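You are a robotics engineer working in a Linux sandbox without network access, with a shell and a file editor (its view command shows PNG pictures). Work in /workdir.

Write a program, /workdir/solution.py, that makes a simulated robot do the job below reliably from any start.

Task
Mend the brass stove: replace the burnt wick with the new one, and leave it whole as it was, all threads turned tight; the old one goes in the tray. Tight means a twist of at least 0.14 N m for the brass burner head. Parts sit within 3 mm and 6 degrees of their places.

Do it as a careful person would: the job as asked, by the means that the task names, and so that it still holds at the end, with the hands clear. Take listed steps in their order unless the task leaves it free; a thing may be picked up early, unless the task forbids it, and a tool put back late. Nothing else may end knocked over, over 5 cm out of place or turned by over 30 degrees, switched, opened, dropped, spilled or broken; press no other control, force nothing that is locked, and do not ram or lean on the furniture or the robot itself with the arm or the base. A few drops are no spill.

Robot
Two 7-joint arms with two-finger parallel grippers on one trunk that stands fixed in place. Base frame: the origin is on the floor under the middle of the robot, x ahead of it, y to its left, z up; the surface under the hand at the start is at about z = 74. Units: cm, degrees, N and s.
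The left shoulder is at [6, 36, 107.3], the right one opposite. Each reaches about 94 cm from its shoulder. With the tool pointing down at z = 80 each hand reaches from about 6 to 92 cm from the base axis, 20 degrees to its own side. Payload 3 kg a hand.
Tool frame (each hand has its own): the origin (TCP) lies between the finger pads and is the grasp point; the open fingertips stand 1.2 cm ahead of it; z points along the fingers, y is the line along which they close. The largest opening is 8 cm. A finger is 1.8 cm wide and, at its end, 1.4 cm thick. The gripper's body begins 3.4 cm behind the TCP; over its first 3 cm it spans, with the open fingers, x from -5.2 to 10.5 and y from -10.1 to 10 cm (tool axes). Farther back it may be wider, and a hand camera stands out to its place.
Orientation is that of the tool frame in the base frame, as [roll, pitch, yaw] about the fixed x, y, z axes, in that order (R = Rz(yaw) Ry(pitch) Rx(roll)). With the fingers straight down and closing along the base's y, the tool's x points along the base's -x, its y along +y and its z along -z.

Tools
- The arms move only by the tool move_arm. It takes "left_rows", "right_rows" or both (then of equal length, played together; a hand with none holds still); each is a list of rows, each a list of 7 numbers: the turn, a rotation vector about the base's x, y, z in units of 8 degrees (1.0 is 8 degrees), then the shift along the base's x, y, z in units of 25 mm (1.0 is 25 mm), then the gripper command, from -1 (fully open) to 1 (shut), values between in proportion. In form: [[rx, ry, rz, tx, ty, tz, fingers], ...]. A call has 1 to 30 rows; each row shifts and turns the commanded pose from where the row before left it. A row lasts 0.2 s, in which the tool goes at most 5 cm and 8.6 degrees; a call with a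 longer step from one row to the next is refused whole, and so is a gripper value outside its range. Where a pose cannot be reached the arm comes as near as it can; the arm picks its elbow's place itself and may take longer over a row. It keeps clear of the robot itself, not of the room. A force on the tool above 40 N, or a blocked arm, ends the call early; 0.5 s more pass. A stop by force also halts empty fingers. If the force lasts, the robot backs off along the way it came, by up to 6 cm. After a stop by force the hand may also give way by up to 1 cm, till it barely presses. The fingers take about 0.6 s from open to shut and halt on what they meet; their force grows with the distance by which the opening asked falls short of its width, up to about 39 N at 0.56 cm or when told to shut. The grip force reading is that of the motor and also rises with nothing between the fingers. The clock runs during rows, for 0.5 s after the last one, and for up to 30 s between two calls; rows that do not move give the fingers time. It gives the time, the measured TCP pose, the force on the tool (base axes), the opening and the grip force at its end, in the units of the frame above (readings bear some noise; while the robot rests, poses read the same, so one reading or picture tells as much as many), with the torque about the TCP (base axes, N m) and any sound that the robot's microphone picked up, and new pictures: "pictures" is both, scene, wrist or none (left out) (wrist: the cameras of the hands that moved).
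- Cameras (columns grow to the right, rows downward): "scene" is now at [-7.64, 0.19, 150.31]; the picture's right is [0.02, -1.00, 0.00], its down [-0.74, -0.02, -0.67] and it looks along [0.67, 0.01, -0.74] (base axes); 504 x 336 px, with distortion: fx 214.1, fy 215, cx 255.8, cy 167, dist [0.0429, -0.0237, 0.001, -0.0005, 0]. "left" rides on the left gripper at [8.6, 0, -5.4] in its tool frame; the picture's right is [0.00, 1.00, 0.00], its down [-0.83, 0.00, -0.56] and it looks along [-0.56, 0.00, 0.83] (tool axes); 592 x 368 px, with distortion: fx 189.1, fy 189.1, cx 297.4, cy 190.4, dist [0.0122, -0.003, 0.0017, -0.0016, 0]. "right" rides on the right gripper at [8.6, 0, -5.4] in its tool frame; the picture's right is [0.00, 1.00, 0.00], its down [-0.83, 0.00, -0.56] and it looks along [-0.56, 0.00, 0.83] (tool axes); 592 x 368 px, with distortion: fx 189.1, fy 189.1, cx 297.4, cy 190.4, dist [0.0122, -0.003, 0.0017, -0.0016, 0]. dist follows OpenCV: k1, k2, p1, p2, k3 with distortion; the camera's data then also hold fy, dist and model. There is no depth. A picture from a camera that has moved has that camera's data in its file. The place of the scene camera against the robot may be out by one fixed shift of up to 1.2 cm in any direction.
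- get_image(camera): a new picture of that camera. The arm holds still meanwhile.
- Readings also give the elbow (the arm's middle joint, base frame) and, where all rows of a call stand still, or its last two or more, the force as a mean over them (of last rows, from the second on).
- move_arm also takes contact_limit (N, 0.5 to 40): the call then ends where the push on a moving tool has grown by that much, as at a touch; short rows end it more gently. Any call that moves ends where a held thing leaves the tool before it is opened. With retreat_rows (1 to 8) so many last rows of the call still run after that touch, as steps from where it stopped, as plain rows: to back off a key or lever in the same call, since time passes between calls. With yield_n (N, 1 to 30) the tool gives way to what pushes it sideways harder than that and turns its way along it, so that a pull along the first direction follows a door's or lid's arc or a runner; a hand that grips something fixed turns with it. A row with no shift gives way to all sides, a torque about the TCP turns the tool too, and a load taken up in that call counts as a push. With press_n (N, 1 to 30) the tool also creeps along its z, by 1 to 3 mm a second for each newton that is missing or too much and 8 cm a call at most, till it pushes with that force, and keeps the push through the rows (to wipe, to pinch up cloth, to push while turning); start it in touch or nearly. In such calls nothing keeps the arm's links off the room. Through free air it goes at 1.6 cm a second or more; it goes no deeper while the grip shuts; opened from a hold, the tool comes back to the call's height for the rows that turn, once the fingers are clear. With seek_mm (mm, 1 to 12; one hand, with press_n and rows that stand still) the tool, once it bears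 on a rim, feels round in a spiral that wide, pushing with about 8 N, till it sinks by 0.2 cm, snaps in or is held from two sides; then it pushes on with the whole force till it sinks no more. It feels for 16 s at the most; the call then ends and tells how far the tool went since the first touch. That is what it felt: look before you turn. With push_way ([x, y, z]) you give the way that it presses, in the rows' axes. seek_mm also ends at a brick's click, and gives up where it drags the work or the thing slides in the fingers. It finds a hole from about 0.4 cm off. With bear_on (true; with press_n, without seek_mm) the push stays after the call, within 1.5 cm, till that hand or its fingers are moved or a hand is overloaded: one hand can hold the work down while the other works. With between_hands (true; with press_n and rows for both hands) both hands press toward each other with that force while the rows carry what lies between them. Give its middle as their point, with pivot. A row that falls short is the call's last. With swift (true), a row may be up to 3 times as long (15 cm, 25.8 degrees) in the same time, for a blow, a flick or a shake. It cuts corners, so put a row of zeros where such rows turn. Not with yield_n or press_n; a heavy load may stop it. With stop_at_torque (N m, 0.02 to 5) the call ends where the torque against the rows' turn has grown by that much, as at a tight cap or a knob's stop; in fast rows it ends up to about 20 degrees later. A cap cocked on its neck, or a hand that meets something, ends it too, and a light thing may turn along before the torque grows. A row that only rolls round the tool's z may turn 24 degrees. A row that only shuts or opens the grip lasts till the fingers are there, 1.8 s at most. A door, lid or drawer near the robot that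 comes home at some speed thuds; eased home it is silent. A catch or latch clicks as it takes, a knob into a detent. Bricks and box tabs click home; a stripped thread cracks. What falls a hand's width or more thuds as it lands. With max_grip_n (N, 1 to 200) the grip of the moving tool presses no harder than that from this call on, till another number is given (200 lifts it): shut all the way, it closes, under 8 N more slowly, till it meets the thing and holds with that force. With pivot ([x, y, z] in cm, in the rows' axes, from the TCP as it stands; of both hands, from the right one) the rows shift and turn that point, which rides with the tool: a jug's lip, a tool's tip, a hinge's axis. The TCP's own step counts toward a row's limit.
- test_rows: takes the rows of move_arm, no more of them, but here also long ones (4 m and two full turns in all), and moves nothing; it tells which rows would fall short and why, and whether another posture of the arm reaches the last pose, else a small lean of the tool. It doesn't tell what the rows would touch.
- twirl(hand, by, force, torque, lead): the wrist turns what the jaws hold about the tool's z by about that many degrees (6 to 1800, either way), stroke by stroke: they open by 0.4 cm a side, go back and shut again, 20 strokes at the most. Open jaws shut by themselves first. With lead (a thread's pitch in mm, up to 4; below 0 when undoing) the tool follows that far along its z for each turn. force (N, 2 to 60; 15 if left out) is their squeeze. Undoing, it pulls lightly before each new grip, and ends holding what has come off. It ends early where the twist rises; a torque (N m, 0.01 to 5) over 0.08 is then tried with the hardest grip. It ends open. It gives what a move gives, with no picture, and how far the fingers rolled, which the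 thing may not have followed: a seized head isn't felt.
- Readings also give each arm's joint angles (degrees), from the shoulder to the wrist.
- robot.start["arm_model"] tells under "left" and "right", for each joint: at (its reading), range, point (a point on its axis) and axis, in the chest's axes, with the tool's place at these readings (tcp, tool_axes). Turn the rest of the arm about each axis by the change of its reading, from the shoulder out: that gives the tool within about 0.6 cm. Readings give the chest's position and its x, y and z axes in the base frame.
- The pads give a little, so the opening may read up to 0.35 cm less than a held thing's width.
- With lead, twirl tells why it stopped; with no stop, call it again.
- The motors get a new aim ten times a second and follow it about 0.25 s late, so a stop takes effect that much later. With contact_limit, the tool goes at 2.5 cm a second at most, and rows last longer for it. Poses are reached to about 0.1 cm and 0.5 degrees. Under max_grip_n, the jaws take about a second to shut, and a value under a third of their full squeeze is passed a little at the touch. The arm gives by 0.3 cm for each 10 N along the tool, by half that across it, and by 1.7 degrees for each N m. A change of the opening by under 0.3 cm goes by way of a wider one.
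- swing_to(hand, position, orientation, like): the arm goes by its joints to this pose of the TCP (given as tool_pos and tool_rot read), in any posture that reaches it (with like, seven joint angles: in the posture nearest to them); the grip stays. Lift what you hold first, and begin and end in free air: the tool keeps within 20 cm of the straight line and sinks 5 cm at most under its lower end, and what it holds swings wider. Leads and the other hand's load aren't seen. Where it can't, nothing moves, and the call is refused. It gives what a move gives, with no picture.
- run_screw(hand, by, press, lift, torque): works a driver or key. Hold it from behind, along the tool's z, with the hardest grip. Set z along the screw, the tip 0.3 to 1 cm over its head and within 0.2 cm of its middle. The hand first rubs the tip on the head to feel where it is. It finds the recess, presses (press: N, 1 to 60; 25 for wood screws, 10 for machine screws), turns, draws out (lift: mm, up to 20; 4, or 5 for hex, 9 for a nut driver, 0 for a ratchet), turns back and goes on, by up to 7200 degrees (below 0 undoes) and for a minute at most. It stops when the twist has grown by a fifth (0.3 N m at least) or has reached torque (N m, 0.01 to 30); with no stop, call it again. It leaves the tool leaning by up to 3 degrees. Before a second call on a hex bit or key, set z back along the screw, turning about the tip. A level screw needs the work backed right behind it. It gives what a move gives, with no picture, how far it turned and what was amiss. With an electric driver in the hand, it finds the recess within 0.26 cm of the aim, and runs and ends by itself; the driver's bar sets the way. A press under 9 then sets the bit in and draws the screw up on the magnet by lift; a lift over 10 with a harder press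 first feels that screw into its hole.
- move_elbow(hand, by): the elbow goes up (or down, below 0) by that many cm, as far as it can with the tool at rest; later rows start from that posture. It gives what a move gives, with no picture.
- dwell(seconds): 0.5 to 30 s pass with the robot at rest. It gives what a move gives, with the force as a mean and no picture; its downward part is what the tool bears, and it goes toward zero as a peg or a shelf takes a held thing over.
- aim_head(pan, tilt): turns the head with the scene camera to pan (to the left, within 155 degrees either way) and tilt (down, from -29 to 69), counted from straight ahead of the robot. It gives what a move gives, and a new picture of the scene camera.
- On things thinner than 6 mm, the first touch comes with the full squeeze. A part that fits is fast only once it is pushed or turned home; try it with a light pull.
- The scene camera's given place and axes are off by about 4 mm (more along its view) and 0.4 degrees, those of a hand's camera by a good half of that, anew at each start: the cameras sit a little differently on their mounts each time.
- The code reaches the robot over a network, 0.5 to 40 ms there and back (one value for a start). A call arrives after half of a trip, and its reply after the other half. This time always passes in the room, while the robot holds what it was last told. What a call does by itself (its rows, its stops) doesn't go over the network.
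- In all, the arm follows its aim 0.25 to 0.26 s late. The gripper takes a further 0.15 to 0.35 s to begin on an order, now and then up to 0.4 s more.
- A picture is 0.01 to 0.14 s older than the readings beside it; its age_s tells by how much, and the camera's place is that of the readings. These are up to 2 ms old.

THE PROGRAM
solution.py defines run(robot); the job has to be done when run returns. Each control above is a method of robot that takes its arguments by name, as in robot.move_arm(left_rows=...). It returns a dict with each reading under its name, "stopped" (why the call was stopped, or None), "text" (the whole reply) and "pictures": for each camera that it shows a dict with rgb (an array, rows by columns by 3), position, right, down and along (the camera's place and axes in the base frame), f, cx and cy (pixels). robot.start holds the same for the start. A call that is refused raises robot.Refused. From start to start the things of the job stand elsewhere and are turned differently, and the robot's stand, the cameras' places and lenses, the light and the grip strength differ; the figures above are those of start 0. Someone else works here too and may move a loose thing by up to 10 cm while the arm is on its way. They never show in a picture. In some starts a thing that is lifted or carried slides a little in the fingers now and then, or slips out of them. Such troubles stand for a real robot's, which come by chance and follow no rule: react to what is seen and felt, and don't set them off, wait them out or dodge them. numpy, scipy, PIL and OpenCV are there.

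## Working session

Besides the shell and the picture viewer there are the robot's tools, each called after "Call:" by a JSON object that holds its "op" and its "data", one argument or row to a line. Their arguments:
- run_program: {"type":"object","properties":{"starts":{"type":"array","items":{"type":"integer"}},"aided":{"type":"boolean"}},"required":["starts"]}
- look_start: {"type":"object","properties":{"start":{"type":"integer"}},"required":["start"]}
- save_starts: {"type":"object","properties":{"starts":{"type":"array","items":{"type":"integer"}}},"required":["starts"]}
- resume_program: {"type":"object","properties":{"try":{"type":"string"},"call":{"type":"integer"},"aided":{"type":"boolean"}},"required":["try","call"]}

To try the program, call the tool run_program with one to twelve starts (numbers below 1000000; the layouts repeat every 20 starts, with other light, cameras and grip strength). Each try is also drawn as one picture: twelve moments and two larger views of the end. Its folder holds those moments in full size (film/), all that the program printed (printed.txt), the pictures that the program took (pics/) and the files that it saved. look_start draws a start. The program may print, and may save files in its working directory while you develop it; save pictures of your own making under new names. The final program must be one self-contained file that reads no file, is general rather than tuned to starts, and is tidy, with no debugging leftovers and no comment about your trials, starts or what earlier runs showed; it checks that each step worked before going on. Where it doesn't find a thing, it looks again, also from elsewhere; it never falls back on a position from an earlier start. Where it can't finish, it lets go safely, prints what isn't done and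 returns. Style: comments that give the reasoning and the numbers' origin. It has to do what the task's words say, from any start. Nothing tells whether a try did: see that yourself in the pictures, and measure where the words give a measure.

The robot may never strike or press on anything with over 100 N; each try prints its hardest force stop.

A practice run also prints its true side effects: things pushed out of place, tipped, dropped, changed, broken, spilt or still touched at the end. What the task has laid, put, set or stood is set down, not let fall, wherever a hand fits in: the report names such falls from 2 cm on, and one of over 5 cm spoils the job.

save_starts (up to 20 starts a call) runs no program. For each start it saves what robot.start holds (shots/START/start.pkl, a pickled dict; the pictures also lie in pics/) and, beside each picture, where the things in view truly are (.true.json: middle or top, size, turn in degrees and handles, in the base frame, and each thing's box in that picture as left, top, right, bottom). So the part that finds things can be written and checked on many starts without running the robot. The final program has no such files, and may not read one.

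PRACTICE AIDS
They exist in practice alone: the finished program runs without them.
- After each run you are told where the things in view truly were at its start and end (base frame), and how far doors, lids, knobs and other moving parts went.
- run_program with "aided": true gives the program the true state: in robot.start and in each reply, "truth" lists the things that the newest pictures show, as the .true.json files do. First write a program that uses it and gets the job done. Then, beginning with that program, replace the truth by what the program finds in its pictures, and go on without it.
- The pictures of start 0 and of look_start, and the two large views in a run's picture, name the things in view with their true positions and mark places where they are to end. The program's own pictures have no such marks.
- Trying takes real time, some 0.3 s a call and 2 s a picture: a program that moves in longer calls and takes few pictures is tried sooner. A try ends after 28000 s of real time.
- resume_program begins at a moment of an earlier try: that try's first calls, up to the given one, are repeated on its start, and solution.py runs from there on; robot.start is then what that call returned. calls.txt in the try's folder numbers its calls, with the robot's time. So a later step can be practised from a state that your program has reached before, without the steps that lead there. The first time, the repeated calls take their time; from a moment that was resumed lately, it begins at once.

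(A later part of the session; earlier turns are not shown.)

```bash
cd /workdir && wc -l src/*.py && cat src/d_hand.py
```

```text
  191 src/a_geometry.py
  113 src/b_shapes.py
  265 src/c_vision.py
  157 src/d_hand.py
  257 src/e_bench.py
  261 src/f_watch.py
  340 src/g_job.py
 1584 total
# ---------------------------------------------------------------- the hands

class Mishap(Exception):
    """A step went wrong in a way that looking again and retrying may mend."""


class Stuck(Exception):
    """The job cannot go on."""


DOWN = frame(turn=(0, 180, 0))
YAWS = (-80, 185)  # what the wrist's last joint gives over the table without the arm swinging round
LEANS = (-48, 26)  # past these the housing would meet the table before the fingertips do


def stance(at, yaw=0.0, lean=0.0):
    """A tool pose as six numbers: place, yaw, and the tilt from straight down about the yawed x, y.

    At yaw 0 the camera is on the robot's side; a positive lean lowers that side.
    """
    return np.array([*at, wrap(yaw - 50) + 50, 0, -lean], float)


def pose_of(stance_):
    return frame(stance_[:3], stance_[3] * Z) @ frame(turn=(*stance_[4:], 0)) @ DOWN


def stance_of(pose):
    _, _, z, w = Rotation.from_matrix((pose @ DOWN)[:3, :3]).as_quat()
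    result = stance(pose[:3, 3], np.degrees(2 * np.arctan2(z, w)))
    result[4:] = turn_of(frame(turn=-result[3] * Z) @ pose @ DOWN)[:2]
    return result


def above(stance_, height):
    return stance_ + [0, 0, height, 0, 0, 0]


class Hand:
    def __init__(self, robot, side, sign):
        self.robot, self.side, self.reply = robot, side, robot.start
        self.shoulder = np.array([6, 36 * sign, 107.3])
        self.home = stance((42, 46 * sign, 112))
        self.aim, self.gap = stance_of(self.pose), 8.0
        self.mount, self.mat_tint, self.calibrated = np.eye(4), None, False
        self.load = self.grasp = self.width = None  # the part held, its pose in the tool frame, the opening on it

    def reading(self, name):
        return np.array(self.reply[f"{self.side}_{name}"], float)

    @property
    def pose(self):
        pose = frame(self.reading("tool_pos"))
        pose[:3, :3] = Rotation.from_euler("xyz", self.reading("tool_rot"), degrees=True).as_matrix()
        return pose

    @property
    def opening(self):
        return float(self.reading("opening"))

    def sync(self):
        """Counts the next move from where the tool is, so that it makes up for what the last one missed."""
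        self.aim = stance_of(self.pose)

    def trim(self):
        """Makes up for half of the miss only: the joints move in jumps of 1 mm, and the rest is chance."""
        self.aim[:3] += 0.5 * (self.pose[:3, 3] - self.aim[:3])

    def bringing(self, pose):
        """The stance that puts the held part in that pose."""
        return stance_of(pose @ inverse(self.grasp))

    def rows(self, path, pace, spin):
        stances = [self.aim]
        for goal in path:
            change = goal - stances[-1]
            count = int(max(np.linalg.norm(change[:3]) / pace, np.abs(change[3:]).sum() / spin) - 1e-6) + 1
            stances += list(np.linspace(stances[-1], goal, count + 1)[1:])
        return [[*map(float, np.r_[turn_of(pose_of(b) @ inverse(pose_of(a))) / 8, (b - a)[:3] / 2.5]),
                 float(np.clip(1 - self.gap / 4, -1, 1))] for a, b in zip(stances, stances[1:])]

    def reaches(self, goal):
        if not YAWS[0] <= goal[3] <= YAWS[1] or apart(goal, self.shoulder) > 90:
            return False
        return "every row is in reach" in self.robot.test_rows(**{f"{self.side}_rows": self.rows([goal], 30, 45)})["text"]

    def move(self, path=(), gap=None, pace=3.0, spin=8.0, look=False, **limits):
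        """Runs through the stances, `pace` cm and `spin` degrees a row; False if a limit ended it."""
        self.gap = self.gap if gap is None else gap
        path = list(path) or [self.aim]
        rows = self.rows(path + path[-1:] * look, pace, spin)  # a still row lets the picture settle
        while rows:
            part, rows = rows[:30], rows[30:]
            self.reply = self.robot.move_arm(**{f"{self.side}_rows": part}, **limits,
                                             pictures="wrist" if look and not rows else "none")
            stop = self.reply["stopped"] or ("out of reach" if "out of reach" in self.reply["text"] else "")
            if stop:
                break
        self.aim = stance_of(self.pose) if stop else path[-1].copy()
        if self.load:
            self.load.pose = self.pose @ self.grasp
            if "left the tool" in stop or self.opening < 0.6 * self.width:
                self.load.lose()
                self.load = None
                raise Mishap("it slipped out of the fingers")
        if stop and "asked" not in stop and not ("force" in stop and "contact_limit" in limits):
            raise Mishap(stop)
        return not stop

    def view(self):
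        """The picture that came with the last move."""
        view = View(self.reply["pictures"][self.side], self)
        if self.mat_tint is None:
            # The first picture is taken from high up, and the mat is the greenest large area in it.
            pixels = view.project(grid(1, 18, 45) + [64, -8, TABLE])
            tints = sample(view.tint, pixels[sample(view.open, pixels) > 0.9])
            mat = tints[:, 0] <= np.percentile(tints[:, 0], 30)
            for _ in range(4):
                self.mat_tint = np.median(tints[mat], 0)
                mat = np.abs(tints - self.mat_tint)[:, :2].max(1) < COLOURS["mat"][0][1]
        return view

    def look(self):
        self.move(look=True)
        return self.view()

    def close_on(self, part, width):
        """Shuts the fingers and works out how the part now lies between them."""
        self.move(gap=0, max_grip_n=part.squeeze)
        self.move()
        if abs(self.opening - width) > min(0.45, 0.6 * width):
            opening = self.opening
            self.move(gap=min(8, max(width, opening) + 1.7))
            raise Mishap(f"the fingers closed to {opening:.1f} cm where {width:.1f} was expected")
        self.load, self.width, self.grasp = part, self.opening, squared(part, self.pose)

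    def let_go(self):
        self.load = None
        self.move(gap=min(8, self.opening + 1.7))
        self.sync()


def squared(part, tool):
    """The part's pose in the tool frame once the pads have centred it and turned it square to them.

    Its spin is counted so that its y lies along the tool's: all parts but the pot rest are round,
    and that is held by a spoke along its x.
    """
    local = inverse(tool) @ part.pose
    axis = local[:3, 2]
    if abs(axis[1]) > 0.7:  # held by its ends
        turn, centre = frame(turn=(-90 * np.sign(axis[1]), 0, 0)), part.shape.middle
    else:
        turn, centre = frame(turn=(0, np.degrees(np.arctan2(axis[0], axis[2])), 0)), part.waist
    return frame(carry(local, centre) * [1, 0, 1]) @ turn @ frame(-centre)
```

```bash
cd /workdir && cat src/e_bench.py
```

```text
# ---------------------------------------------------------------- the bench

MARGIN = 2.0  # kept all round on the way; covers the arm's rounding of corners and a part's sliding
CELL = 0.5  # of the table's map


def disc(diameter):
    return cv2.getStructuringElement(cv2.MORPH_ELLIPSE, (round(diameter / CELL) | 1,) * 2)


def landing(part, grasp):
    """The lean that sets a part so held down as near to upright as it will lie: (cost, lean).

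    A part let go within 20 degrees of a tilt that it rests at rocks over to that tilt.
    """
    leans = np.arange(LEANS[0], LEANS[1] + 1)
    x, _, z = grasp[:3, 2]
    tilts = np.degrees(np.arccos(np.clip(-x * np.sin(np.radians(leans)) - z * np.cos(np.radians(leans)), -1, 1)))
    off = np.abs(tilts[:, None] - part.rests)
    costs = (np.where(off < 20, part.rests, 200) + off).min(1) + 0.01 * np.abs(leans)
    return costs.min(), leans[costs.argmin()]


class Bench:
    """What is known of the table and its things, and the planning of moves among them."""

    def __init__(self):
        self.mat = TABLE
        self.parts = make_parts()
        self.rest, self.outer, self.inner, self.head, self.burnt, self.fresh = self.parts
        self.fresh.lose()
        self.tight = True
        self.tank = Body(TANK, None, ("brass", "rust"))
        self.board = Body(BOARD, None, ("wood",))
        self.tray = Body(TRAY, None, ("red",))
        self.cells = self.room = self.table = None
        self.clutter = np.zeros((0, 3))

    @property
    def axis(self):
        return self.tank.pose[:3, 3]

    def put_stove(self, pose):
        for body in (self.tank, *[part for part in self.parts if part.seated]):
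            body.pose, body.lost = pose, False

    def bodies(self, *but):
        return [body for body in (self.tank, self.tray, *self.parts) if body.pose is not None and body not in but]

    def around(self, place, *but):
        """The bodies near enough to hide something at that place."""
        return [body for body in self.bodies(*but) if apart(body.middle, place) < body.shape.radius + 12]

    def lookalikes(self, part):
        return [body for body in self.bodies(part) if set(body.colours) & set(part.colours)]

    def ground(self, points):
        """The height of the table, the board or the tray's floor under these points."""
        heights = np.full(len(points), self.mat)
        for body, top in ((self.board, BOARD_HEIGHT), (self.tray, TRAY_FLOOR)):
            heights[body.distance(points * [1, 1, 0] + (self.mat + top / 2) * Z) < 0] = self.mat + top
        return heights

    def settled(self, part, pose):
        """That pose of the part, tipped to the nearest tilt it rests at, with its foot on the surface."""
        middle, tilt = carry(pose, part.shape.middle), tilt_of(pose)
        tip = min(np.subtract(part.rests, tilt), key=abs)
        body = Body(part.shape, about(middle, tip * level(heading(pose[:3, 2]) + 90)) @ pose)
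        return frame((self.ground(middle[None])[0] - body.foot) * Z) @ body.pose

    def in_tray(self, part):
        return abs(self.ground(part.middle[None])[0] - self.mat - TRAY_FLOOR) < 0.01

    def off_stove(self, part):
        return apart(part.middle, self.axis) > 7.5 and not part.seated

    def in_place(self, part):
        """Whether it sits where it belongs, with a margin on the task's 3 mm and 6 degrees."""
        miss = part.middle - carry(self.tank.pose, part.shape.middle)
        if part is self.head and not self.tight:
            miss[2] -= np.clip(miss[2], 0, THREAD)
        return np.linalg.norm(miss) < 0.25 and tilt_of(part.pose) < 5

    # ------------------------------------------------------------ the map

    def chart(self, views):
        """Maps the board, the bare mat and the clutter behind the stove."""
        cells = grid(CELL, 40, 70) + [self.axis[0] + 10, self.axis[1] - 10, self.mat]
        self.cells = cells.reshape(161, 281, 3)
        self.find_box(self.board, views, self.mat + BOARD_HEIGHT, self.mat + BOARD_HEIGHT)
        # Where any one view sees the mat, nothing stands on it.
        bare = np.uint8(votes(views, cells, ("mat",))[0] > 0.5).reshape(161, 281)
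        bare = cv2.morphologyEx(cv2.morphologyEx(bare, cv2.MORPH_CLOSE, disc(1)), cv2.MORPH_OPEN, disc(2))
        self.room = CELL * cv2.distanceTransform(np.pad(bare, 1), cv2.DIST_L2, 5)[1:-1, 1:-1]
        # Anything broad behind the board, or not seen, is taken to be as tall as the leaflet there.
        behind = (cells[:, 0] > self.board.cloud[:, 0].max() + 1).reshape(bare.shape)
        clutter = cv2.morphologyEx((1 - bare) * behind, cv2.MORPH_OPEN, disc(5))
        rim = self.cells[clutter > cv2.erode(clutter, disc(1))][::2]
        self.clutter = (rim[:, None] + np.arange(1, 28, 2)[:, None] * Z).reshape(-1, 3)
        table = cv2.fillConvexPoly(0 * bare, cv2.convexHull(cv2.findNonZero(bare)), 1)
        self.table = cv2.erode(table * (1 - clutter), disc(2)) > 0

    def find_tray(self, views):
        self.find_box(self.tray, views, self.mat + 2.2, self.mat)

    def find_box(self, body, views, rim, height):
        """Places the board or the tray on the largest patch of its colour at its rim's height."""
        cells = self.cells.reshape(-1, 3) + (rim - self.mat) * Z
        hits, seen = votes(views, cells, body.colours, [self.tank])
        under_stove = (apart(cells, self.axis) < 9) & (body is self.board)
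        mask = np.uint8((hits > np.maximum(0.5, 0.45 * seen)) | under_stove).reshape(self.cells.shape[:2])
        count, labels, stats, _ = cv2.connectedComponentsWithStats(cv2.morphologyEx(mask, cv2.MORPH_OPEN, disc(2)))
        if count > 1:
            patch = self.cells[labels == 1 + stats[1:, cv2.CC_STAT_AREA].argmax()]
            middle, sides, angle = cv2.minAreaRect(np.float32(patch[:, :2]))
            if np.allclose(sorted(sides), np.ptp(body.shape.cloud, axis=0)[:2], rtol=0.25):
                body.pose = frame((*middle, height), wrap(angle + 90 * (sides[0] > sides[1]), 180) * Z)
                fit(body, views, [0.5, 0.5, 0, 0, 0, 3], [self.tank])
                body.lost = False
                return
        raise Mishap(f"no {body.colours[0]} thing of the right size is in view")

    def hiding_places(self):
        """Where a loose part's middle can be: just over the table, the board or the tank."""
        flat = self.cells[self.table]
        flat[:, 2] = self.ground(flat) + 1.1
        high = grid(CELL, 7, 7, 5) + self.axis + 9.5 * Z
        gap = self.tank.distance(high)
        return np.r_[flat[self.tank.distance(flat) > 0.5], high[(gap > 0.4) & ((gap < 1.5) | (apart(high, self.axis) < 2))]]

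    # ------------------------------------------------------------ keeping clear

    def obstacles(self, *but):
        return np.concatenate([self.clutter, *[body.cloud for body in self.bodies(*but)]])

    def clearances(self, hand, stance_, opening, obstacles, loaded=True):
        """How far the gripper and its load are from the surfaces, and from the things on them."""
        tool = pose_of(stance_)
        moving = [Body(gripper(round(opening, 1), True), tool)]
        if hand.load and loaded:
            moving.append(Body(hand.load.shape, tool @ hand.grasp))
        points = np.concatenate([body.cloud for body in moving])
        surface = points[:, 2].min() - self.mat
        if self.board.pose is not None:
            surface = min(surface, self.board.distance(points).min())
        return surface, min(body.distance(obstacles).min(initial=99) for body in moving)

    def lifted(self, hand, stance_, opening, obstacles):
        """The stance raised until it is clear, and high enough to pass over a stray small part."""
        stance_ = stance_.copy()
        while stance_[2] < self.mat + 45:
            surface, things = self.clearances(hand, stance_, opening, obstacles)
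            lack = MARGIN - min(surface - 2, things)
            if lack <= 0:
                break
            stance_[2] += max(lack, 0.4)
        return stance_

    def route(self, hand, goals, opening):
        """Straight up, across in plan no higher than needed (so a slip falls little), straight down."""
        line = [hand.aim]
        for goal in goals:
            count = int(max(apart(goal, line[-1]) / 2.8, np.abs(goal - line[-1])[3:].sum() / 8)) + 1
            line += list(np.linspace(line[-1], goal, count + 1)[1:])
        obstacles = self.obstacles(hand.load)
        line = np.array([self.lifted(hand, stance_, opening, obstacles) for stance_ in line])
        heights = np.max([line[:, 2], np.r_[line[1:, 2], 0], np.r_[0, line[:-1, 2]]], 0)
        line[:, 2] = np.minimum(np.maximum.accumulate(heights), np.maximum.accumulate(heights[::-1])[::-1])
        return [*line, goals[-1]]

    def can_lower(self, hand, goal, opening, obstacles, margin):
        """Whether the open gripper can come straight down to that stance, and the arm reaches it."""
        for height in (0, 1, 2.5, 4.5, 7, 10, 14):
            surface, things = self.clearances(hand, above(goal, height), opening, obstacles, loaded=False)
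            if surface < 0.1 or things < margin:
                return False
        return hand.reaches(goal)

    def can_seat(self, hand, goal):
        """Whether the part, as it lies in the fingers, can be put on the stove with the tool there."""
        fingers = Body(gripper(round(hand.opening, 1), True), pose_of(goal))
        upright = np.abs(goal[4:]).max() < (5 if hand.load is self.head else 20)  # the head has to be turned
        return upright and fingers.distance(self.obstacles(hand.load)).min() > -0.15 and hand.reaches(goal)

    def doorway(self, stance_):
        """The pot rest need not clear the burner: along one leg's heading, the others pass beside it."""
        way = wrap(heading(self.tank.pose[:3, 0]) + 90, 120) - 90
        return stance_ + [*12 * level(way), 0, 0, 0]

    # ------------------------------------------------------------ grips and places

    def grips(self, part):
        """Ways to take the part, as (cost, stance, width). The fingers always close level.

        A lean at the grip and the opposite one at setting down turn a fallen part by up to 74 degrees.
        """
        axis, tilt = part.pose[:3, 2], tilt_of(part.pose)
        if part is self.rest:
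            yaws = heading(part.pose[:3, 0]) + np.array([0, 120, 240])
        elif 12 < tilt < 168:
            yaws = heading(axis) + np.array([0, 180])
        else:
            yaws = np.arange(0, 360, 15)
        ways = []
        for yaw in yaws:
            square = np.degrees(np.arctan2(-axis @ level(yaw), axis[2]))  # the lean along the part's axis
            if LEANS[0] <= square <= LEANS[1]:
                hold = carry(part.pose, part.hold[2] * Z) + part.hold[0] * level(yaw)
                ways.append((0, stance(hold, yaw, square), part.width))
            if part is not self.rest:
                ways += [(15 + 3 * up + 0.05 * abs(lean), stance(carry(part.pose, part.waist) + up * Z, yaw, lean), part.width)
                         for lean in (0, 13, LEANS[1], -15, -30, LEANS[0]) for up in (0, 0.25, 0.5, 0.75, 1)]
        if part in (self.outer, self.inner) and abs(tilt - 90) < 12:  # by the ends, to get it out of a corner
            ways += [(40 + 3 * up + 0.05 * abs(lean), stance(part.middle + up * Z, yaw + 90, lean), np.ptp(part.shape.cloud[:, 2]))
                     for yaw in yaws for lean in (0, LEANS[1], -30) for up in (0, 0.3, 0.6)]
        return [(cost + landing(part, squared(part, pose_of(goal)))[0] + 0.02 * abs(goal[3]), goal, width)
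                for cost, goal, width in ways]

    def choose_grip(self, hand, part):
        """The best grip that is clear and in reach, as (stance, width, gap); one that failed comes last."""
        ways = sorted(self.grips(part), key=lambda way: way[0] + 100 * sum(
            np.all(np.abs(way[1] - failed) < [1, 1, 1, 20, 10, 10]) for failed in part.failed_grips))
        if part.seated:  # the plain grip is made to fit there
            return next(((goal, width, part.gap) for _, goal, width in ways if hand.reaches(goal)), None)
        obstacles = self.obstacles(part)
        for margin, play in ((0.6, 1.7), (0.1, 1.0)):
            for _, goal, width in ways:
                if self.can_lower(hand, goal, width + play, obstacles, margin):
                    return goal, width, width + play
        return None

    def resting(self, hand, spot, yaw):
        """The stance that lets the held part down on that spot."""
        goal = stance((0, 0, 0), yaw, landing(hand.load, hand.grasp)[1])
        part = Body(hand.load.shape, pose_of(goal) @ hand.grasp)
        fingers = Body(gripper(round(hand.opening, 1), True), pose_of(goal))
        goal[:3] = spot - [*part.middle[:2], min(part.foot, fingers.foot - 0.15)]
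        return goal

    def choose_spot(self, hand, near):
        """A place on the bare mat for the held part, as close to `near` as leaves room to work."""
        part = hand.load
        cost, lean = landing(part, hand.grasp)
        half = np.ptp(part.shape.cloud[:, 0]) / 2
        spots = self.cells[::4, ::4][self.room[::4, ::4] > half + 2.5]
        spots = spots[apart(spots, hand.shoulder) < 76]
        obstacles = self.obstacles(part)
        # One that is not yet upright must be taken again with the hand leaning, which needs more room.
        room = half + (5 if cost < 20 else 12)
        for spot in spots[np.argsort(apart(spots, near))]:
            if apart(obstacles, spot).min() > room:
                for yaw in (0, 90, 45, -45, 135) if lean else (np.clip(hand.aim[3], -45, 135), 0, 90):
                    if self.can_lower(hand, self.resting(hand, spot, yaw), hand.opening + 1.7, obstacles, 1):
                        return spot, yaw
        raise Stuck(f"there is no room to set the {part.name} down")
```

```bash
cd /workdir && cat src/f_watch.py
```

```text
# ---------------------------------------------------------------- finding things

# Camera stations as (yaw, lean, distance). Circling the stove shows how the camera sits on the hand.
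ORBIT = ((0, 0, 19), (80, 0, 19), (160, 0, 19), (160, -30, 24), (80, -30, 19), (0, -30, 19), (0, 25, 24))
# Views from above as (x, y from the stove, yaw): the usual round, and a wider one to look again.
ROUNDS = (((0, 14, 0), (0, -8, 90), (0, -8, 170), (0, -36, 0)),
          ((5, -52, 40), (5, -30, 150), (8, -5, -40), (0, 28, 120), (5, 28, 0)))
LEVEL = [0.5, 0.5, 0, 0, 0, 5]  # the freedom of a thing that stands on a level surface
RISING = [0, 0, 0.3, 0, 0, 0]
FREE = [1, 1, 1, 20, 20, 20]
STILL = np.zeros((1, 3))


def attitudes(shape, middle, tilts):
    """Poses with the shape's middle at that point and its axis at these tilts, 25 degrees apart all round."""
    return [frame(middle, tilt * level(way)) @ frame(-shape.middle)
            for tilt in tilts for way in 360 * steps(360 * np.sin(np.radians(tilt)), 25)]


def open_end_is_down(cap_, views):
    """A cap's outline is the same either way up, but its flat top is smoothly lit and its hollow is not.

    ln(brightness) strays from a plane by under 0.03 over closed ends and by 0.08 or more over open ones.
    """
    spots = grid(cap_.width / 24, 2, 2)
    spots = spots[apart(spots, (0, 0)) < 0.36 * cap_.width]
    plane, heights, evidence = spots + Z, cap_.shape.cloud[:, 2], 0
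    for height, sign in ((heights.min(), -1), (heights.max(), 1)):
        end = carry(cap_.pose, spots + height * Z)
        for view in views:
            facing = sign * cap_.pose[:3, 2] @ unit(view.eye - end.mean(0))
            if facing > 0.3 and sample(view.open, view.project(end)).min() > 0.5:
                light = sample(view.tint, view.project(end))[:, 2]
                stray = np.std(light - plane @ np.linalg.lstsq(plane, light, rcond=None)[0])
                evidence += sign * facing * np.clip(np.log(0.05 / stray), -1, 1)
    return evidence >= 0


def turned_over(part):
    return part.pose @ about(part.shape.middle, 180 * X)


class Watch:
    """Moves the hands about the bench and keeps what is known of it up to date."""

    def __init__(self, robot):
        self.bench = Bench()
        self.right, self.left = Hand(robot, "right", -1), Hand(robot, "left", 1)
        self.hand = self.left  # the one at work; the other waits at its home
        self.first_views = []

    def travel(self, *goals, gap=None, look=False):
        """Goes round all that is known; the fingers change their opening only once they are clear."""
        hand = self.hand
        path = self.bench.route(hand, goals, max(hand.opening, hand.gap, gap or 0))
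        if gap not in (None, hand.gap) and path[0][2] > hand.aim[2] + 0.5:
            hand.move([path.pop(0)])
        hand.move(path, gap, look=look)
        return hand.view() if look else None

    def use(self, hand):
        if hand is not self.hand:
            self.travel(self.hand.home)
            self.hand = hand
            if not hand.calibrated and not self.bench.tank.lost:
                self.measure_stove()

    def view_of(self, target, yaw, lean, distance):
        """A picture with the camera aimed at the target, or from as near to there as the arm gets."""
        hand, goal = self.hand, stance((0, 0, 0), yaw, lean)
        goal[:3] = target - carry(pose_of(goal) @ CAMERA, distance * Z)
        for _ in range(12):
            goal = self.bench.lifted(hand, goal, 8, self.bench.obstacles())
            if hand.reaches(goal):
                return self.travel(goal, gap=8, look=True)
            goal[:2] += 3 * unit((np.array([45, hand.shoulder[1], 0]) - goal[:3]) * [1, 1, 0])[:2]
        return hand.look()

    def overview(self, stations):
        self.use(self.right)
        return [self.view_of(self.bench.axis + [x, y, 0], yaw, -20, 34) for x, y, yaw in stations]

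    def survey(self):
        """Maps the table. A second call adds views from elsewhere."""
        self.first_views += self.overview(ROUNDS[bool(self.first_views)])
        self.bench.chart(self.first_views)
        self.bench.find_tray(self.first_views)

    def find_tray(self):
        self.bench.find_tray([view for stations in ROUNDS for view in self.overview(stations)])

    # ------------------------------------------------------------ the stove

    def core(self):
        """The tank joined with the parts that sit on it without play, and those parts."""
        bench = self.bench
        parts = [part for part in (bench.burnt, bench.fresh, *[bench.head] * bench.tight) if part.seated]
        return Body(joined(TANK, *[part.shape for part in parts]), bench.tank.pose), parts

    def find_stove(self):
        bench = self.bench
        self.use(self.right)
        shape = joined(TANK, *[part.shape for part in bench.parts if part.seated])
        foot = bench.mat + BOARD_HEIGHT
        places = grid(1, 30, 50) + [60, 0, foot + 4]
        for x, y, yaw in ((58, -8, 0), (50, -30, 0), (50, 15, 0), (55, -8, 90)):
            view = self.view_of(np.array([x, y, foot]), yaw, -10, 43)
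            hits, _ = votes([view], places, ("brass",), blur=3)
            for place in peaks(places, hits, 0.25, 3, 10):
                stove = Body(shape, None)
                poses = [frame((*place[:2], foot), turn * Z) for turn in range(0, 360, 15)]
                if best_fit(stove, poses, [view], grid(0.4, 3.6, 3.6), LEVEL, blur=1.5) > 0.75:
                    bench.put_stove(stove.pose)
                    return self.measure_stove()
        raise Stuck("the stove is nowhere to be seen")

    def measure_stove(self):
        bench, hand = self.bench, self.hand
        if hand.mat_tint is None:
            self.view_of(bench.axis, 0, -10, 43)
        bench.tank.lost = True
        views = [self.view_of(bench.axis + 12.5 * Z, *station) for station in ORBIT]
        if not hand.calibrated:
            self.calibrate(views)
        self.sight_stove(views, turns=(0, 120, 240))

    def calibrate(self, views):
        """Fits the camera's seat on the hand and the stove's place together."""
        bench = self.bench
        # The pot rest's thin, dark lines make the best mark while it is on.
        mark = Body(REST, bench.tank.pose) if bench.rest.seated else self.core()[0]
        first = not self.right.calibrated  # the table's height is measured once
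        sweep(mark, views, grid(0.25, 1, 1, 1.5 * first), blur=1.5)
        for _ in range(2):
            quality = fit(mark, views, [1, 1, first, 0, 0, 5], with_mount=True)
        if quality < 0.4:
            raise Mishap("the stove's outline does not fit its pictures")
        self.hand.calibrated = True
        bench.mat = mark.pose[2, 3] - BOARD_HEIGHT
        bench.put_stove(mark.pose)

    def sight_stove(self, views, turns=(0,)):
        """Measures the stove again near where it was."""
        bench = self.bench
        core, parts = self.core()
        others = bench.around(bench.axis, bench.tank, *parts)
        poses = [core.pose @ frame(turn=turn * Z) for turn in turns]
        if best_fit(core, poses, views, grid(0.15, 0.9, 0.9), LEVEL, others) < 0.6:
            bench.tank.lost = True
            raise Mishap("the stove is not where it was")
        # What matters most is the burner's axis, so its own edges have the last word.
        burner = Body(joined(BURNER, *[part.shape for part in parts]), core.pose)
        fit(burner, views, [0.05, 0.05, 0, 0, 0, 0], others)
        bench.put_stove(burner.pose)

    # ------------------------------------------------------------ loose parts

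    def sight(self, part, views, freedom=LEVEL):
        """Measures a part again near where it was."""
        shifts = grid(0.15, *1.2 * np.sign(freedom[:3]))
        if best_fit(part, [part.pose], views, shifts, freedom, self.bench.around(part.middle, part)) < part.least:
            part.lose()
            raise Mishap(f"the {part.name} is not where it was")

    def sight_load(self, view):
        """Checks how the held part lies now; it can only slide down and swing between the pads."""
        hand, part = self.hand, self.hand.load
        tool, others = hand.pose, self.bench.around(part.middle, part)
        pinched = part is self.bench.rest  # a spoke sets it less squarely than a broad side does
        kept, slid = Body(part.shape, None, part.colours), Body(part.shape, None, part.colours)
        score = best_fit(kept, [part.pose], [view], STILL,
                         [0.2, 0.03, 0.02, 1 * pinched, 0.3 + pinched, 1 * pinched], others, axes=tool)
        swings = [about(tool[:3, 3], angle * tool[:3, 1]) @ part.pose for angle in range(-36, 37, 6)]
        slid_score = best_fit(slid, swings, [view], grid(0.1, z=1.2) - 1.1 * Z,
                              [0.03, 0.03, 0.2, 1 * pinched, 5, 1 * pinched], others, axes=tool)
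        # One picture tells less than the grip did, so that stands unless it clearly fits worse.
        swing = np.linalg.norm(turn_of(slid.pose @ inverse(part.pose)))
        if slid_score > score + 0.15 and (np.linalg.norm(slid.middle - part.middle) > 0.25 or swing > 5):
            part.pose = slid.pose
        elif pinched:
            part.pose = kept.pose
        hand.grasp = inverse(tool) @ part.pose

    def search(self, part):
        for place in self.likely_places(part):
            near_left = apart(place, self.right.shoulder) > max(80, apart(place, self.left.shoulder))
            self.use(self.left if near_left else self.right)
            views = [self.view_of(place, yaw, -15, 12 + 2 * part.shape.radius) for yaw in (-30, 50, 130)]
            if (self.recognise_rest if part is self.bench.rest else self.recognise)(part, views, place):
                if part in (self.bench.outer, self.bench.inner):
                    self.tell_ends(part, views)
                part.lost, part.seated = False, self.bench.in_place(part)
                return
        raise Mishap(f"the {part.name} is nowhere to be seen")

    def likely_places(self, part):
        """Where it was last, what has its colour from above and then from elsewhere, and the burner."""
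        bench = self.bench
        on_burner = carry(bench.tank.pose, part.shape.middle)
        if part.pose is None:
            yield from self.coloured_places(part, self.first_views)
        elif apart(part.middle, on_burner) < 3:
            yield on_burner
        else:
            yield part.middle * [1, 1, 0] + (bench.ground(part.middle[None])[0] + 0.6 * part.shape.radius) * Z
        for stations in ROUNDS:
            yield from self.coloured_places(part, self.overview(stations))
        yield on_burner

    def coloured_places(self, part, views):
        bench = self.bench
        places = bench.hiding_places()
        scores = blobs(views, places, part, bench.lookalikes(part))
        if part is not bench.fresh:  # what lay on the table from the beginning is something else
            scores -= blobs(self.first_views, places, part).clip(0) * (apart(places, bench.axis) > 7.5)
        return peaks(places, scores, 0.05, 3, 3)

    def recognise(self, part, views, place):
        """Fits a small part within 3 cm of that place, however it lies; False if it is not there."""
        bench = self.bench
        others = bench.around(place, part)
        points = place + grid(0.25, 3, 3, 2)
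        points = points[points[:, 2] > bench.mat + 0.4]
        scores, on_burner = blobs(views, points, part, bench.lookalikes(part)), apart(place, bench.axis) < 3
        if scores.max() < 0.05 and not on_burner:  # there the stove's own colours are in the way
            return False
        middle = points[scores.argmax()]
        free, lying = Body(part.shape, None, part.colours), Body(part.shape, None, part.colours)
        poses = attitudes(part.shape, middle, np.arange(0, 181 if part is bench.head else 91, 22.5))
        score = best_fit(free, poses + [bench.tank.pose] * int(on_burner), views,
                         grid(0.25, 1, 1, 1.25), FREE, others, blur=1.5)
        # Lying at rest on the surface is likelier than any other way, so that may fit a little worse.
        poses = [bench.settled(part, pose) for pose in (free.pose, *attitudes(part.shape, middle, part.rests))]
        lying_score = best_fit(lying, poses, views, grid(0.2, 1.2, 1.2), LEVEL, others)
        best = lying if lying_score > score - 0.1 else free
        overlap = -min([other.distance(best.cloud).min() for other in others], default=0)
        if max(score, lying_score) < part.least or overlap > 0.6:
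            return False
        part.pose = turned_over(best) if part.shape is WICK and tilt_of(best.pose) > 90 else best.pose
        return True

    def tell_ends(self, cap_, views):
        """Turns the cap's pose over if its ends have been mixed up; one that lies is looked into."""
        if 50 < tilt_of(cap_.pose) < 130:
            yaws = [stance(cap_.middle, heading(cap_.pose[:3, 2]) + turn)[3] for turn in (0, 180)]
            views = [self.view_of(cap_.middle, yaw, 10, 17) for yaw in yaws if YAWS[0] < yaw < YAWS[1]]
        if not open_end_is_down(cap_, views):
            cap_.pose = turned_over(cap_)

    def recognise_rest(self, rest, views, place):
        """Fits the pot rest on its feet within 12 cm of that place, or on the stove."""
        bench = self.bench
        stand = (*place[:2], bench.mat - REST.cloud[:, 2].min())
        poses = [frame(stand, turn * Z) for turn in range(0, 120, 10)] + [bench.tank.pose]
        trial = Body(REST, None, rest.colours)
        if best_fit(trial, poses, views, grid(0.5, 12, 12), FREE, bench.around(place, rest), blur=2.5) < rest.least:
            return False
        rest.pose = trial.pose
        return True
```

```bash
cd /workdir && cat src/g_job.py
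```

```text
# ---------------------------------------------------------------- the job

HOVER = 4.5  # over a grip: the fingertips are clear, and the part is in the middle of the picture
TOUCH = dict(pace=0.16, contact_limit=3)  # six times the force's noise; short rows keep the overrun near 1 mm
STROKE = (-72, 183)  # the wrist's yaws for turning the head: 30 rows of 8.5 degrees
TURNS = 3.6  # the thread takes about three
TWIST = 0.22  # the 0.14 asked for, plus three times the torque's noise
TRIES = 12  # of any one step
# The parts have 1 to 2 mm of play, so after a miss the aim is varied in steps of that size.
NUDGES = [np.zeros(6)] + [np.r_[size * level(way), np.zeros(3)] for size in (0.13, 0.26) for way in (0, 180, 90, 270)]


class Job(Watch):
    def __init__(self, robot):
        super().__init__(robot)
        self.robot, self.checked = robot, False

    def next_step(self):
        """What is to be done now, judged by what is known of the bench; None when all is done."""
        bench = self.bench
        if self.hand.load:  # left over from a step that went wrong
            return (self.hand.let_go,) if self.hand.load.seated else (self.park, self.hand.load)
        if bench.tank.lost:
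            return (self.find_stove,)
        if bench.tray.lost:
            return (self.survey,) if bench.tray.pose is None else (self.find_tray,)
        for part in bench.parts:
            if part.lost:
                return self.search, part
        if not bench.off_stove(bench.burnt):
            for part in (bench.rest, bench.outer, bench.inner, bench.head):
                if not bench.off_stove(part):
                    return self.take_off, part
        if not bench.in_tray(bench.burnt):
            return self.discard, bench.burnt
        for part in (bench.fresh, bench.head, bench.inner, bench.outer, bench.rest):
            if not part.seated:
                return self.put_on, part
            if part is bench.head and not bench.tight:
                return self.tighten, part
        return None if self.checked else (self.check_tray,)

    def work(self):
        tries = collections.Counter()
        while step := self.next_step():
            action, *parts = step
            title = " the ".join([action.__name__.replace("_", " "), *[part.name for part in parts]])
            tries[title] += 1
            if tries[title] > TRIES:
                raise Stuck(f"{TRIES} tries to {title} failed")
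            try:
                action(*parts)
            except (Mishap, self.robot.Refused) as mishap:
                print(f"Trying to {title}: {mishap}")

    # ------------------------------------------------------------ picking up and setting down

    def grip(self, part, goal, width, gap):
        """Looks from just above the grip, comes down to where the part is now and shuts the fingers."""
        bench, hand, before = self.bench, self.hand, part.pose
        view = self.travel(above(goal, HOVER), gap=gap, look=True)
        threaded = part is bench.head and part.seated
        if part.seated:  # a stroke on the head may have dragged the tank round
            self.sight_stove([view], turns=range(-45, 46, 15) if threaded else (0,))
        self.sight(part, [view], RISING if threaded else LEVEL)
        if part is bench.rest:
            goal = stance_of(part.pose @ inverse(before) @ pose_of(goal))
        else:
            goal = goal + [*(part.middle - carry(before, part.shape.middle)), 0, 0, 0]
        try:
            hand.sync()
            hand.move([above(goal, HOVER - 1), goal], contact_limit=5)
            if hand.aim[2] > goal[2] + 0.4:
                raise Mishap("the fingers met something on their way down")
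            hand.close_on(part, width)
        except Mishap:
            part.failed_grips.append(goal)
            part.lose()
            raise

    def take(self, part, hands=None):
        """Picks the part up with the first of the hands that has a clear grip on it."""
        for hand in hands or (self.right, self.left):
            if way := self.bench.choose_grip(hand, part):
                self.use(hand)
                self.grip(part, *way)
                part.seated = False
                hand.move([above(hand.aim, 2.4)], pace=0.6)
                return
        part.lose()
        raise Mishap("there is no way to grip it as it lies")

    def set_down(self, spot, yaw, via=(), check=None):
        bench, hand, part = self.bench, self.hand, self.hand.load
        view = self.travel(*via, above(bench.resting(hand, spot, yaw), 2.5), look=True)
        if check:
            check(view)
        self.sight_load(view)
        goal = bench.resting(hand, spot, yaw)
        spare = Body(gripper(round(hand.opening, 1), True), pose_of(goal)).foot - spot[2]  # under the fingertips
        hand.sync()
        hand.move([above(goal, 1)], pace=0.4, contact_limit=3)
        hand.move([above(goal, -min(0.5, spare - 0.15))], **TOUCH)
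        if hand.aim[2] > goal[2] + 0.9:
            bench.clutter = np.r_[bench.clutter, spot[None]]
            raise Mishap("something is in the way where it was to go")
        hand.let_go()
        hand.move([above(hand.aim, HOVER)], pace=1.5, look=True)
        if min(abs(rest - tilt_of(part.pose)) for rest in part.rests) > 6:
            part.lose()  # it has rocked over, and is to be measured anew
        else:
            part.pose = bench.settled(part, part.pose)
            self.sight(part, [hand.view()])

    def park(self, part):
        """Sets the held part on the mat on this hand's side of the board, the tall pot rest farther off."""
        bench, hand = self.bench, self.hand
        near = bench.axis + [0, np.sign(hand.shoulder[1]) * (52 if part is bench.rest else 24), 0]
        near[0] = max(near[0], 58)  # closer in, the wrist cannot lean for a new grip
        leaving = part is bench.rest and not bench.off_stove(part)
        self.set_down(*bench.choose_spot(hand, near), via=[bench.doorway(hand.aim)] * int(leaving))

    def take_off(self, part):
        if part is self.bench.head and part.seated:
            self.unscrew(part)
        else:
            self.take(part)
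        self.park(part)

    # ------------------------------------------------------------ the tray

    def tray_yaw(self, hand):
        """A yaw in reach at which the fingers open along the tray's longer side, or None."""
        tray = self.bench.tray
        yaws = heading(tray.pose[:3, 0]) + np.array([0, 180])
        return next((yaw for yaw in yaws if hand.reaches(stance(tray.middle + 0.5 * Z, yaw))), None)

    def sight_tray(self, view):
        tray = self.bench.tray
        floor = carry(tray.pose, grid(0.5, 3.5, 4.5) + TRAY_FLOOR * Z)
        hits, seen = votes([view], floor, tray.colours, [self.bench.burnt])
        if hits.sum() < 0.8 * seen.sum():
            tray.lost = True
            raise Mishap("the tray is not where it was")

    def discard(self, wick):
        """Lays the wick in the tray; a hand that does not reach it leaves the wick for the other."""
        bench = self.bench
        self.take(wick, sorted((self.right, self.left), key=lambda hand: self.tray_yaw(hand) is None))
        spot, yaw = carry(bench.tray.pose, TRAY_FLOOR * Z), self.tray_yaw(self.hand)
        if yaw is None:
            self.set_down(*bench.choose_spot(self.hand, spot))
        else:
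            self.set_down(spot, yaw, check=self.sight_tray)

    def check_tray(self):
        bench = self.bench
        self.use(self.right)
        views = [self.view_of(bench.burnt.middle, yaw, 0, 22) for yaw in (0, 60)]
        self.sight_tray(views[-1])
        self.sight(bench.burnt, views)
        self.checked = bench.in_tray(bench.burnt)

    # ------------------------------------------------------------ putting parts on

    def put_on(self, part):
        bench = self.bench
        self.take(part)
        hand = self.hand
        tank_yaw = heading(bench.tank.pose[:3, 0])
        spin = (wrap(tank_yaw, 120) if part is bench.rest else STROKE[1] if part is bench.head else 0) - tank_yaw

        def goal():
            return hand.bringing(bench.tank.pose @ frame(turn=spin * Z))

        if not bench.can_seat(hand, goal()):  # set down, it will lie better for the next grip
            return self.park(part)
        entering = part is bench.rest and bench.off_stove(part)
        view = self.travel(*[bench.doorway(goal())] * int(entering), above(goal(), part.entry + 1.2), look=True)
        for nudge in NUDGES:
            self.sight_load(view)
            self.sight_stove([view])
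            if not bench.can_seat(hand, goal()):
                raise Mishap("it has shifted too far in the fingers")
            if self.insert(part, goal() + nudge):
                break
            hand.move([above(goal(), part.entry + 1.2)], pace=1, look=True)
            view = hand.view()
        else:
            if part in (bench.inner, bench.outer):  # the only other way for a cap to stand
                hand.grasp = inverse(hand.pose) @ turned_over(part)
            raise Mishap("it does not go into its place")
        part.seated = True
        if part is bench.head:
            return self.tighten(part)
        hand.let_go()
        hand.move([above(hand.aim, HOVER)], pace=1.5, look=True)
        views = [hand.view(), self.view_of(bench.axis + part.hold, 90, 0, 17)]
        self.sight_stove(views)
        self.sight(part, views, FREE)
        if not bench.in_place(part):
            part.lose()
            raise Mishap("it does not sit in its place")

    def insert(self, part, goal):
        """Lowers the part until it bears; True if it went home."""
        hand = self.hand
        for height in (0.9, 0.6, 0.3):
            hand.trim()
            hand.move([above(goal, part.entry + height)], pace=0.5)
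        hand.trim()
        # A touch may be a mere rub. The hand gives way to it, so on a chamfer the next is nearer the middle.
        start = goal
        for _ in range(5):
            hand.move([above(start, goal[2] - 0.4 - start[2])], **TOUCH)
            start = hand.aim
            # The nearest false seats are 0.4 too high for a cap, and 0.15 for the head on the stem's tip.
            if hand.pose[2, 3] - goal[2] < (THREAD + 0.1 if part is self.bench.head else 0.25):
                return True
        return False

    # ------------------------------------------------------------ the thread

    def grip_head(self, yaw):
        """Takes hold of the head on the stove; returns how high it stands on its thread."""
        head = self.bench.head
        self.use(self.right)
        self.grip(head, stance(carry(head.pose, head.hold), yaw), head.width, head.gap)
        return head.middle[2] - carry(self.bench.tank.pose, head.shape.middle)[2]

    def turn_head(self, by, **limits):
        """Turns the held head about its own axis; False if the twist stopped it."""
        hand = self.hand
        hand.sync()
        angles = np.linspace(0, by, int(abs(by) / 8.51) + 2)[1:]
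        return hand.move([stance_of(about(hand.load.middle, angle * Z) @ hand.pose) for angle in angles],
                         spin=8.55, **limits)

    def unscrew(self, head):
        """Undoes the head and lifts it. The hand presses down, so the board's friction holds the tank."""
        bench = self.bench
        turned = stroke = extra = 0
        for _ in range(14):
            before = bench.tank.pose
            self.grip_head(STROKE[0])
            dragged = turn_of(bench.tank.pose @ inverse(before))[2]
            turned += stroke - dragged
            if turned > 360 * TURNS and self.lifts_off(head):
                return
            extra = min(10, extra + 5 * (dragged > 10))
            # A short, hard-pressed stroke breaks it loose; after that it runs freely.
            stroke, press = (STROKE[1] - STROKE[0], 8 + extra) if turned > 15 else (30, 20 + extra)
            bench.tight = False
            self.hand.move([self.hand.aim] * 3, press_n=press)
            self.turn_head(stroke, press_n=press)
            self.hand.let_go()
        raise Mishap("the head does not come off")

    def lifts_off(self, head):
        """Raises the head a little, and sets it back if the tank is seen to come along."""
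        bench, hand, start = self.bench, self.hand, self.hand.aim
        hand.move([above(start, 0.8)], pace=0.25, look=True)
        tank = Body(TANK, bench.tank.pose)
        sweep(tank, [hand.view()], grid(0.1, z=1), bench.around(bench.axis, bench.tank))
        head.seated = tank.pose[2, 3] > bench.axis[2] + 0.3
        if head.seated:
            hand.move([start], pace=0.25)
        return not head.seated

    def tighten(self, head):
        """Runs the head down until the twist rises, then pulls it tight if it is seen to be home."""
        for _ in range(10):
            if not self.hand.load:
                self.grip_head(STROKE[1])
            snug = not self.turn_head(STROKE[0] - self.hand.aim[3], press_n=10, stop_at_torque=0.1)
            self.hand.let_go()
            if snug:
                self.bench.tight = self.grip_head(90) < THREAD / 2 and self.pull_tight()
                self.hand.let_go()
                if self.bench.tight:
                    return
        self.unscrew(head)
        raise Mishap("the head's thread did not take")

    def pull_tight(self):
        """The twist grows by about 0.01 a degree, so steps of 2.5 degrees cannot overshoot far."""
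        hand = self.hand
        for step in range(24):
            press = 20 if step < 14 else 28  # more, should the tank be slipping
            self.turn_head(-2.5 if step else 0, press_n=press)
            twists = []
            for _ in range(3):
                twists.append(hand.reading("torque")[2])
                if np.mean(twists) < TWIST:
                    break
                hand.move()
            else:
                return True
        return False

    # ------------------------------------------------------------ the end

    def lower_and_let_go(self):
        hand = self.hand
        if hand.load and not hand.load.seated:
            hand.move([above(hand.aim, self.bench.mat - hand.load.foot)], **TOUCH)
        if hand.load:
            hand.let_go()

    def withdraw(self):
        """Leaves nothing in the fingers and the hands clear, whatever may still go wrong."""
        load = self.hand.load
        steps_ = [lambda: self.park(load)] if load and not load.seated else []
        for step in (*steps_, self.lower_and_let_go, lambda: self.travel(self.hand.home)):
            try:
                step()
            except (Mishap, Stuck, self.robot.Refused) as mishap:
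                print(f"Withdrawing: {mishap}")

    def undone(self):
        bench = self.bench
        if bench.tray.pose is None:
            return ["nothing was begun"]
        missing = [f"the {part.name} is not on the stove" for part in bench.parts
                   if part is not bench.burnt and not part.seated]
        binned = not bench.burnt.lost and bench.in_tray(bench.burnt)
        return missing + ["the head is not tight"] * (not bench.tight) + ["the burnt wick is not in the tray"] * (not binned)


def run(robot):
    job = Job(robot)
    try:
        job.work()
        print("The wick is replaced, the stove is whole and tight, and the old wick is in the tray.")
    except Stuck as reason:
        print(f"Stopped, as {reason}. Not done: {'; '.join(job.undone()) or 'the last check'}.")
    finally:
        job.withdraw()
```

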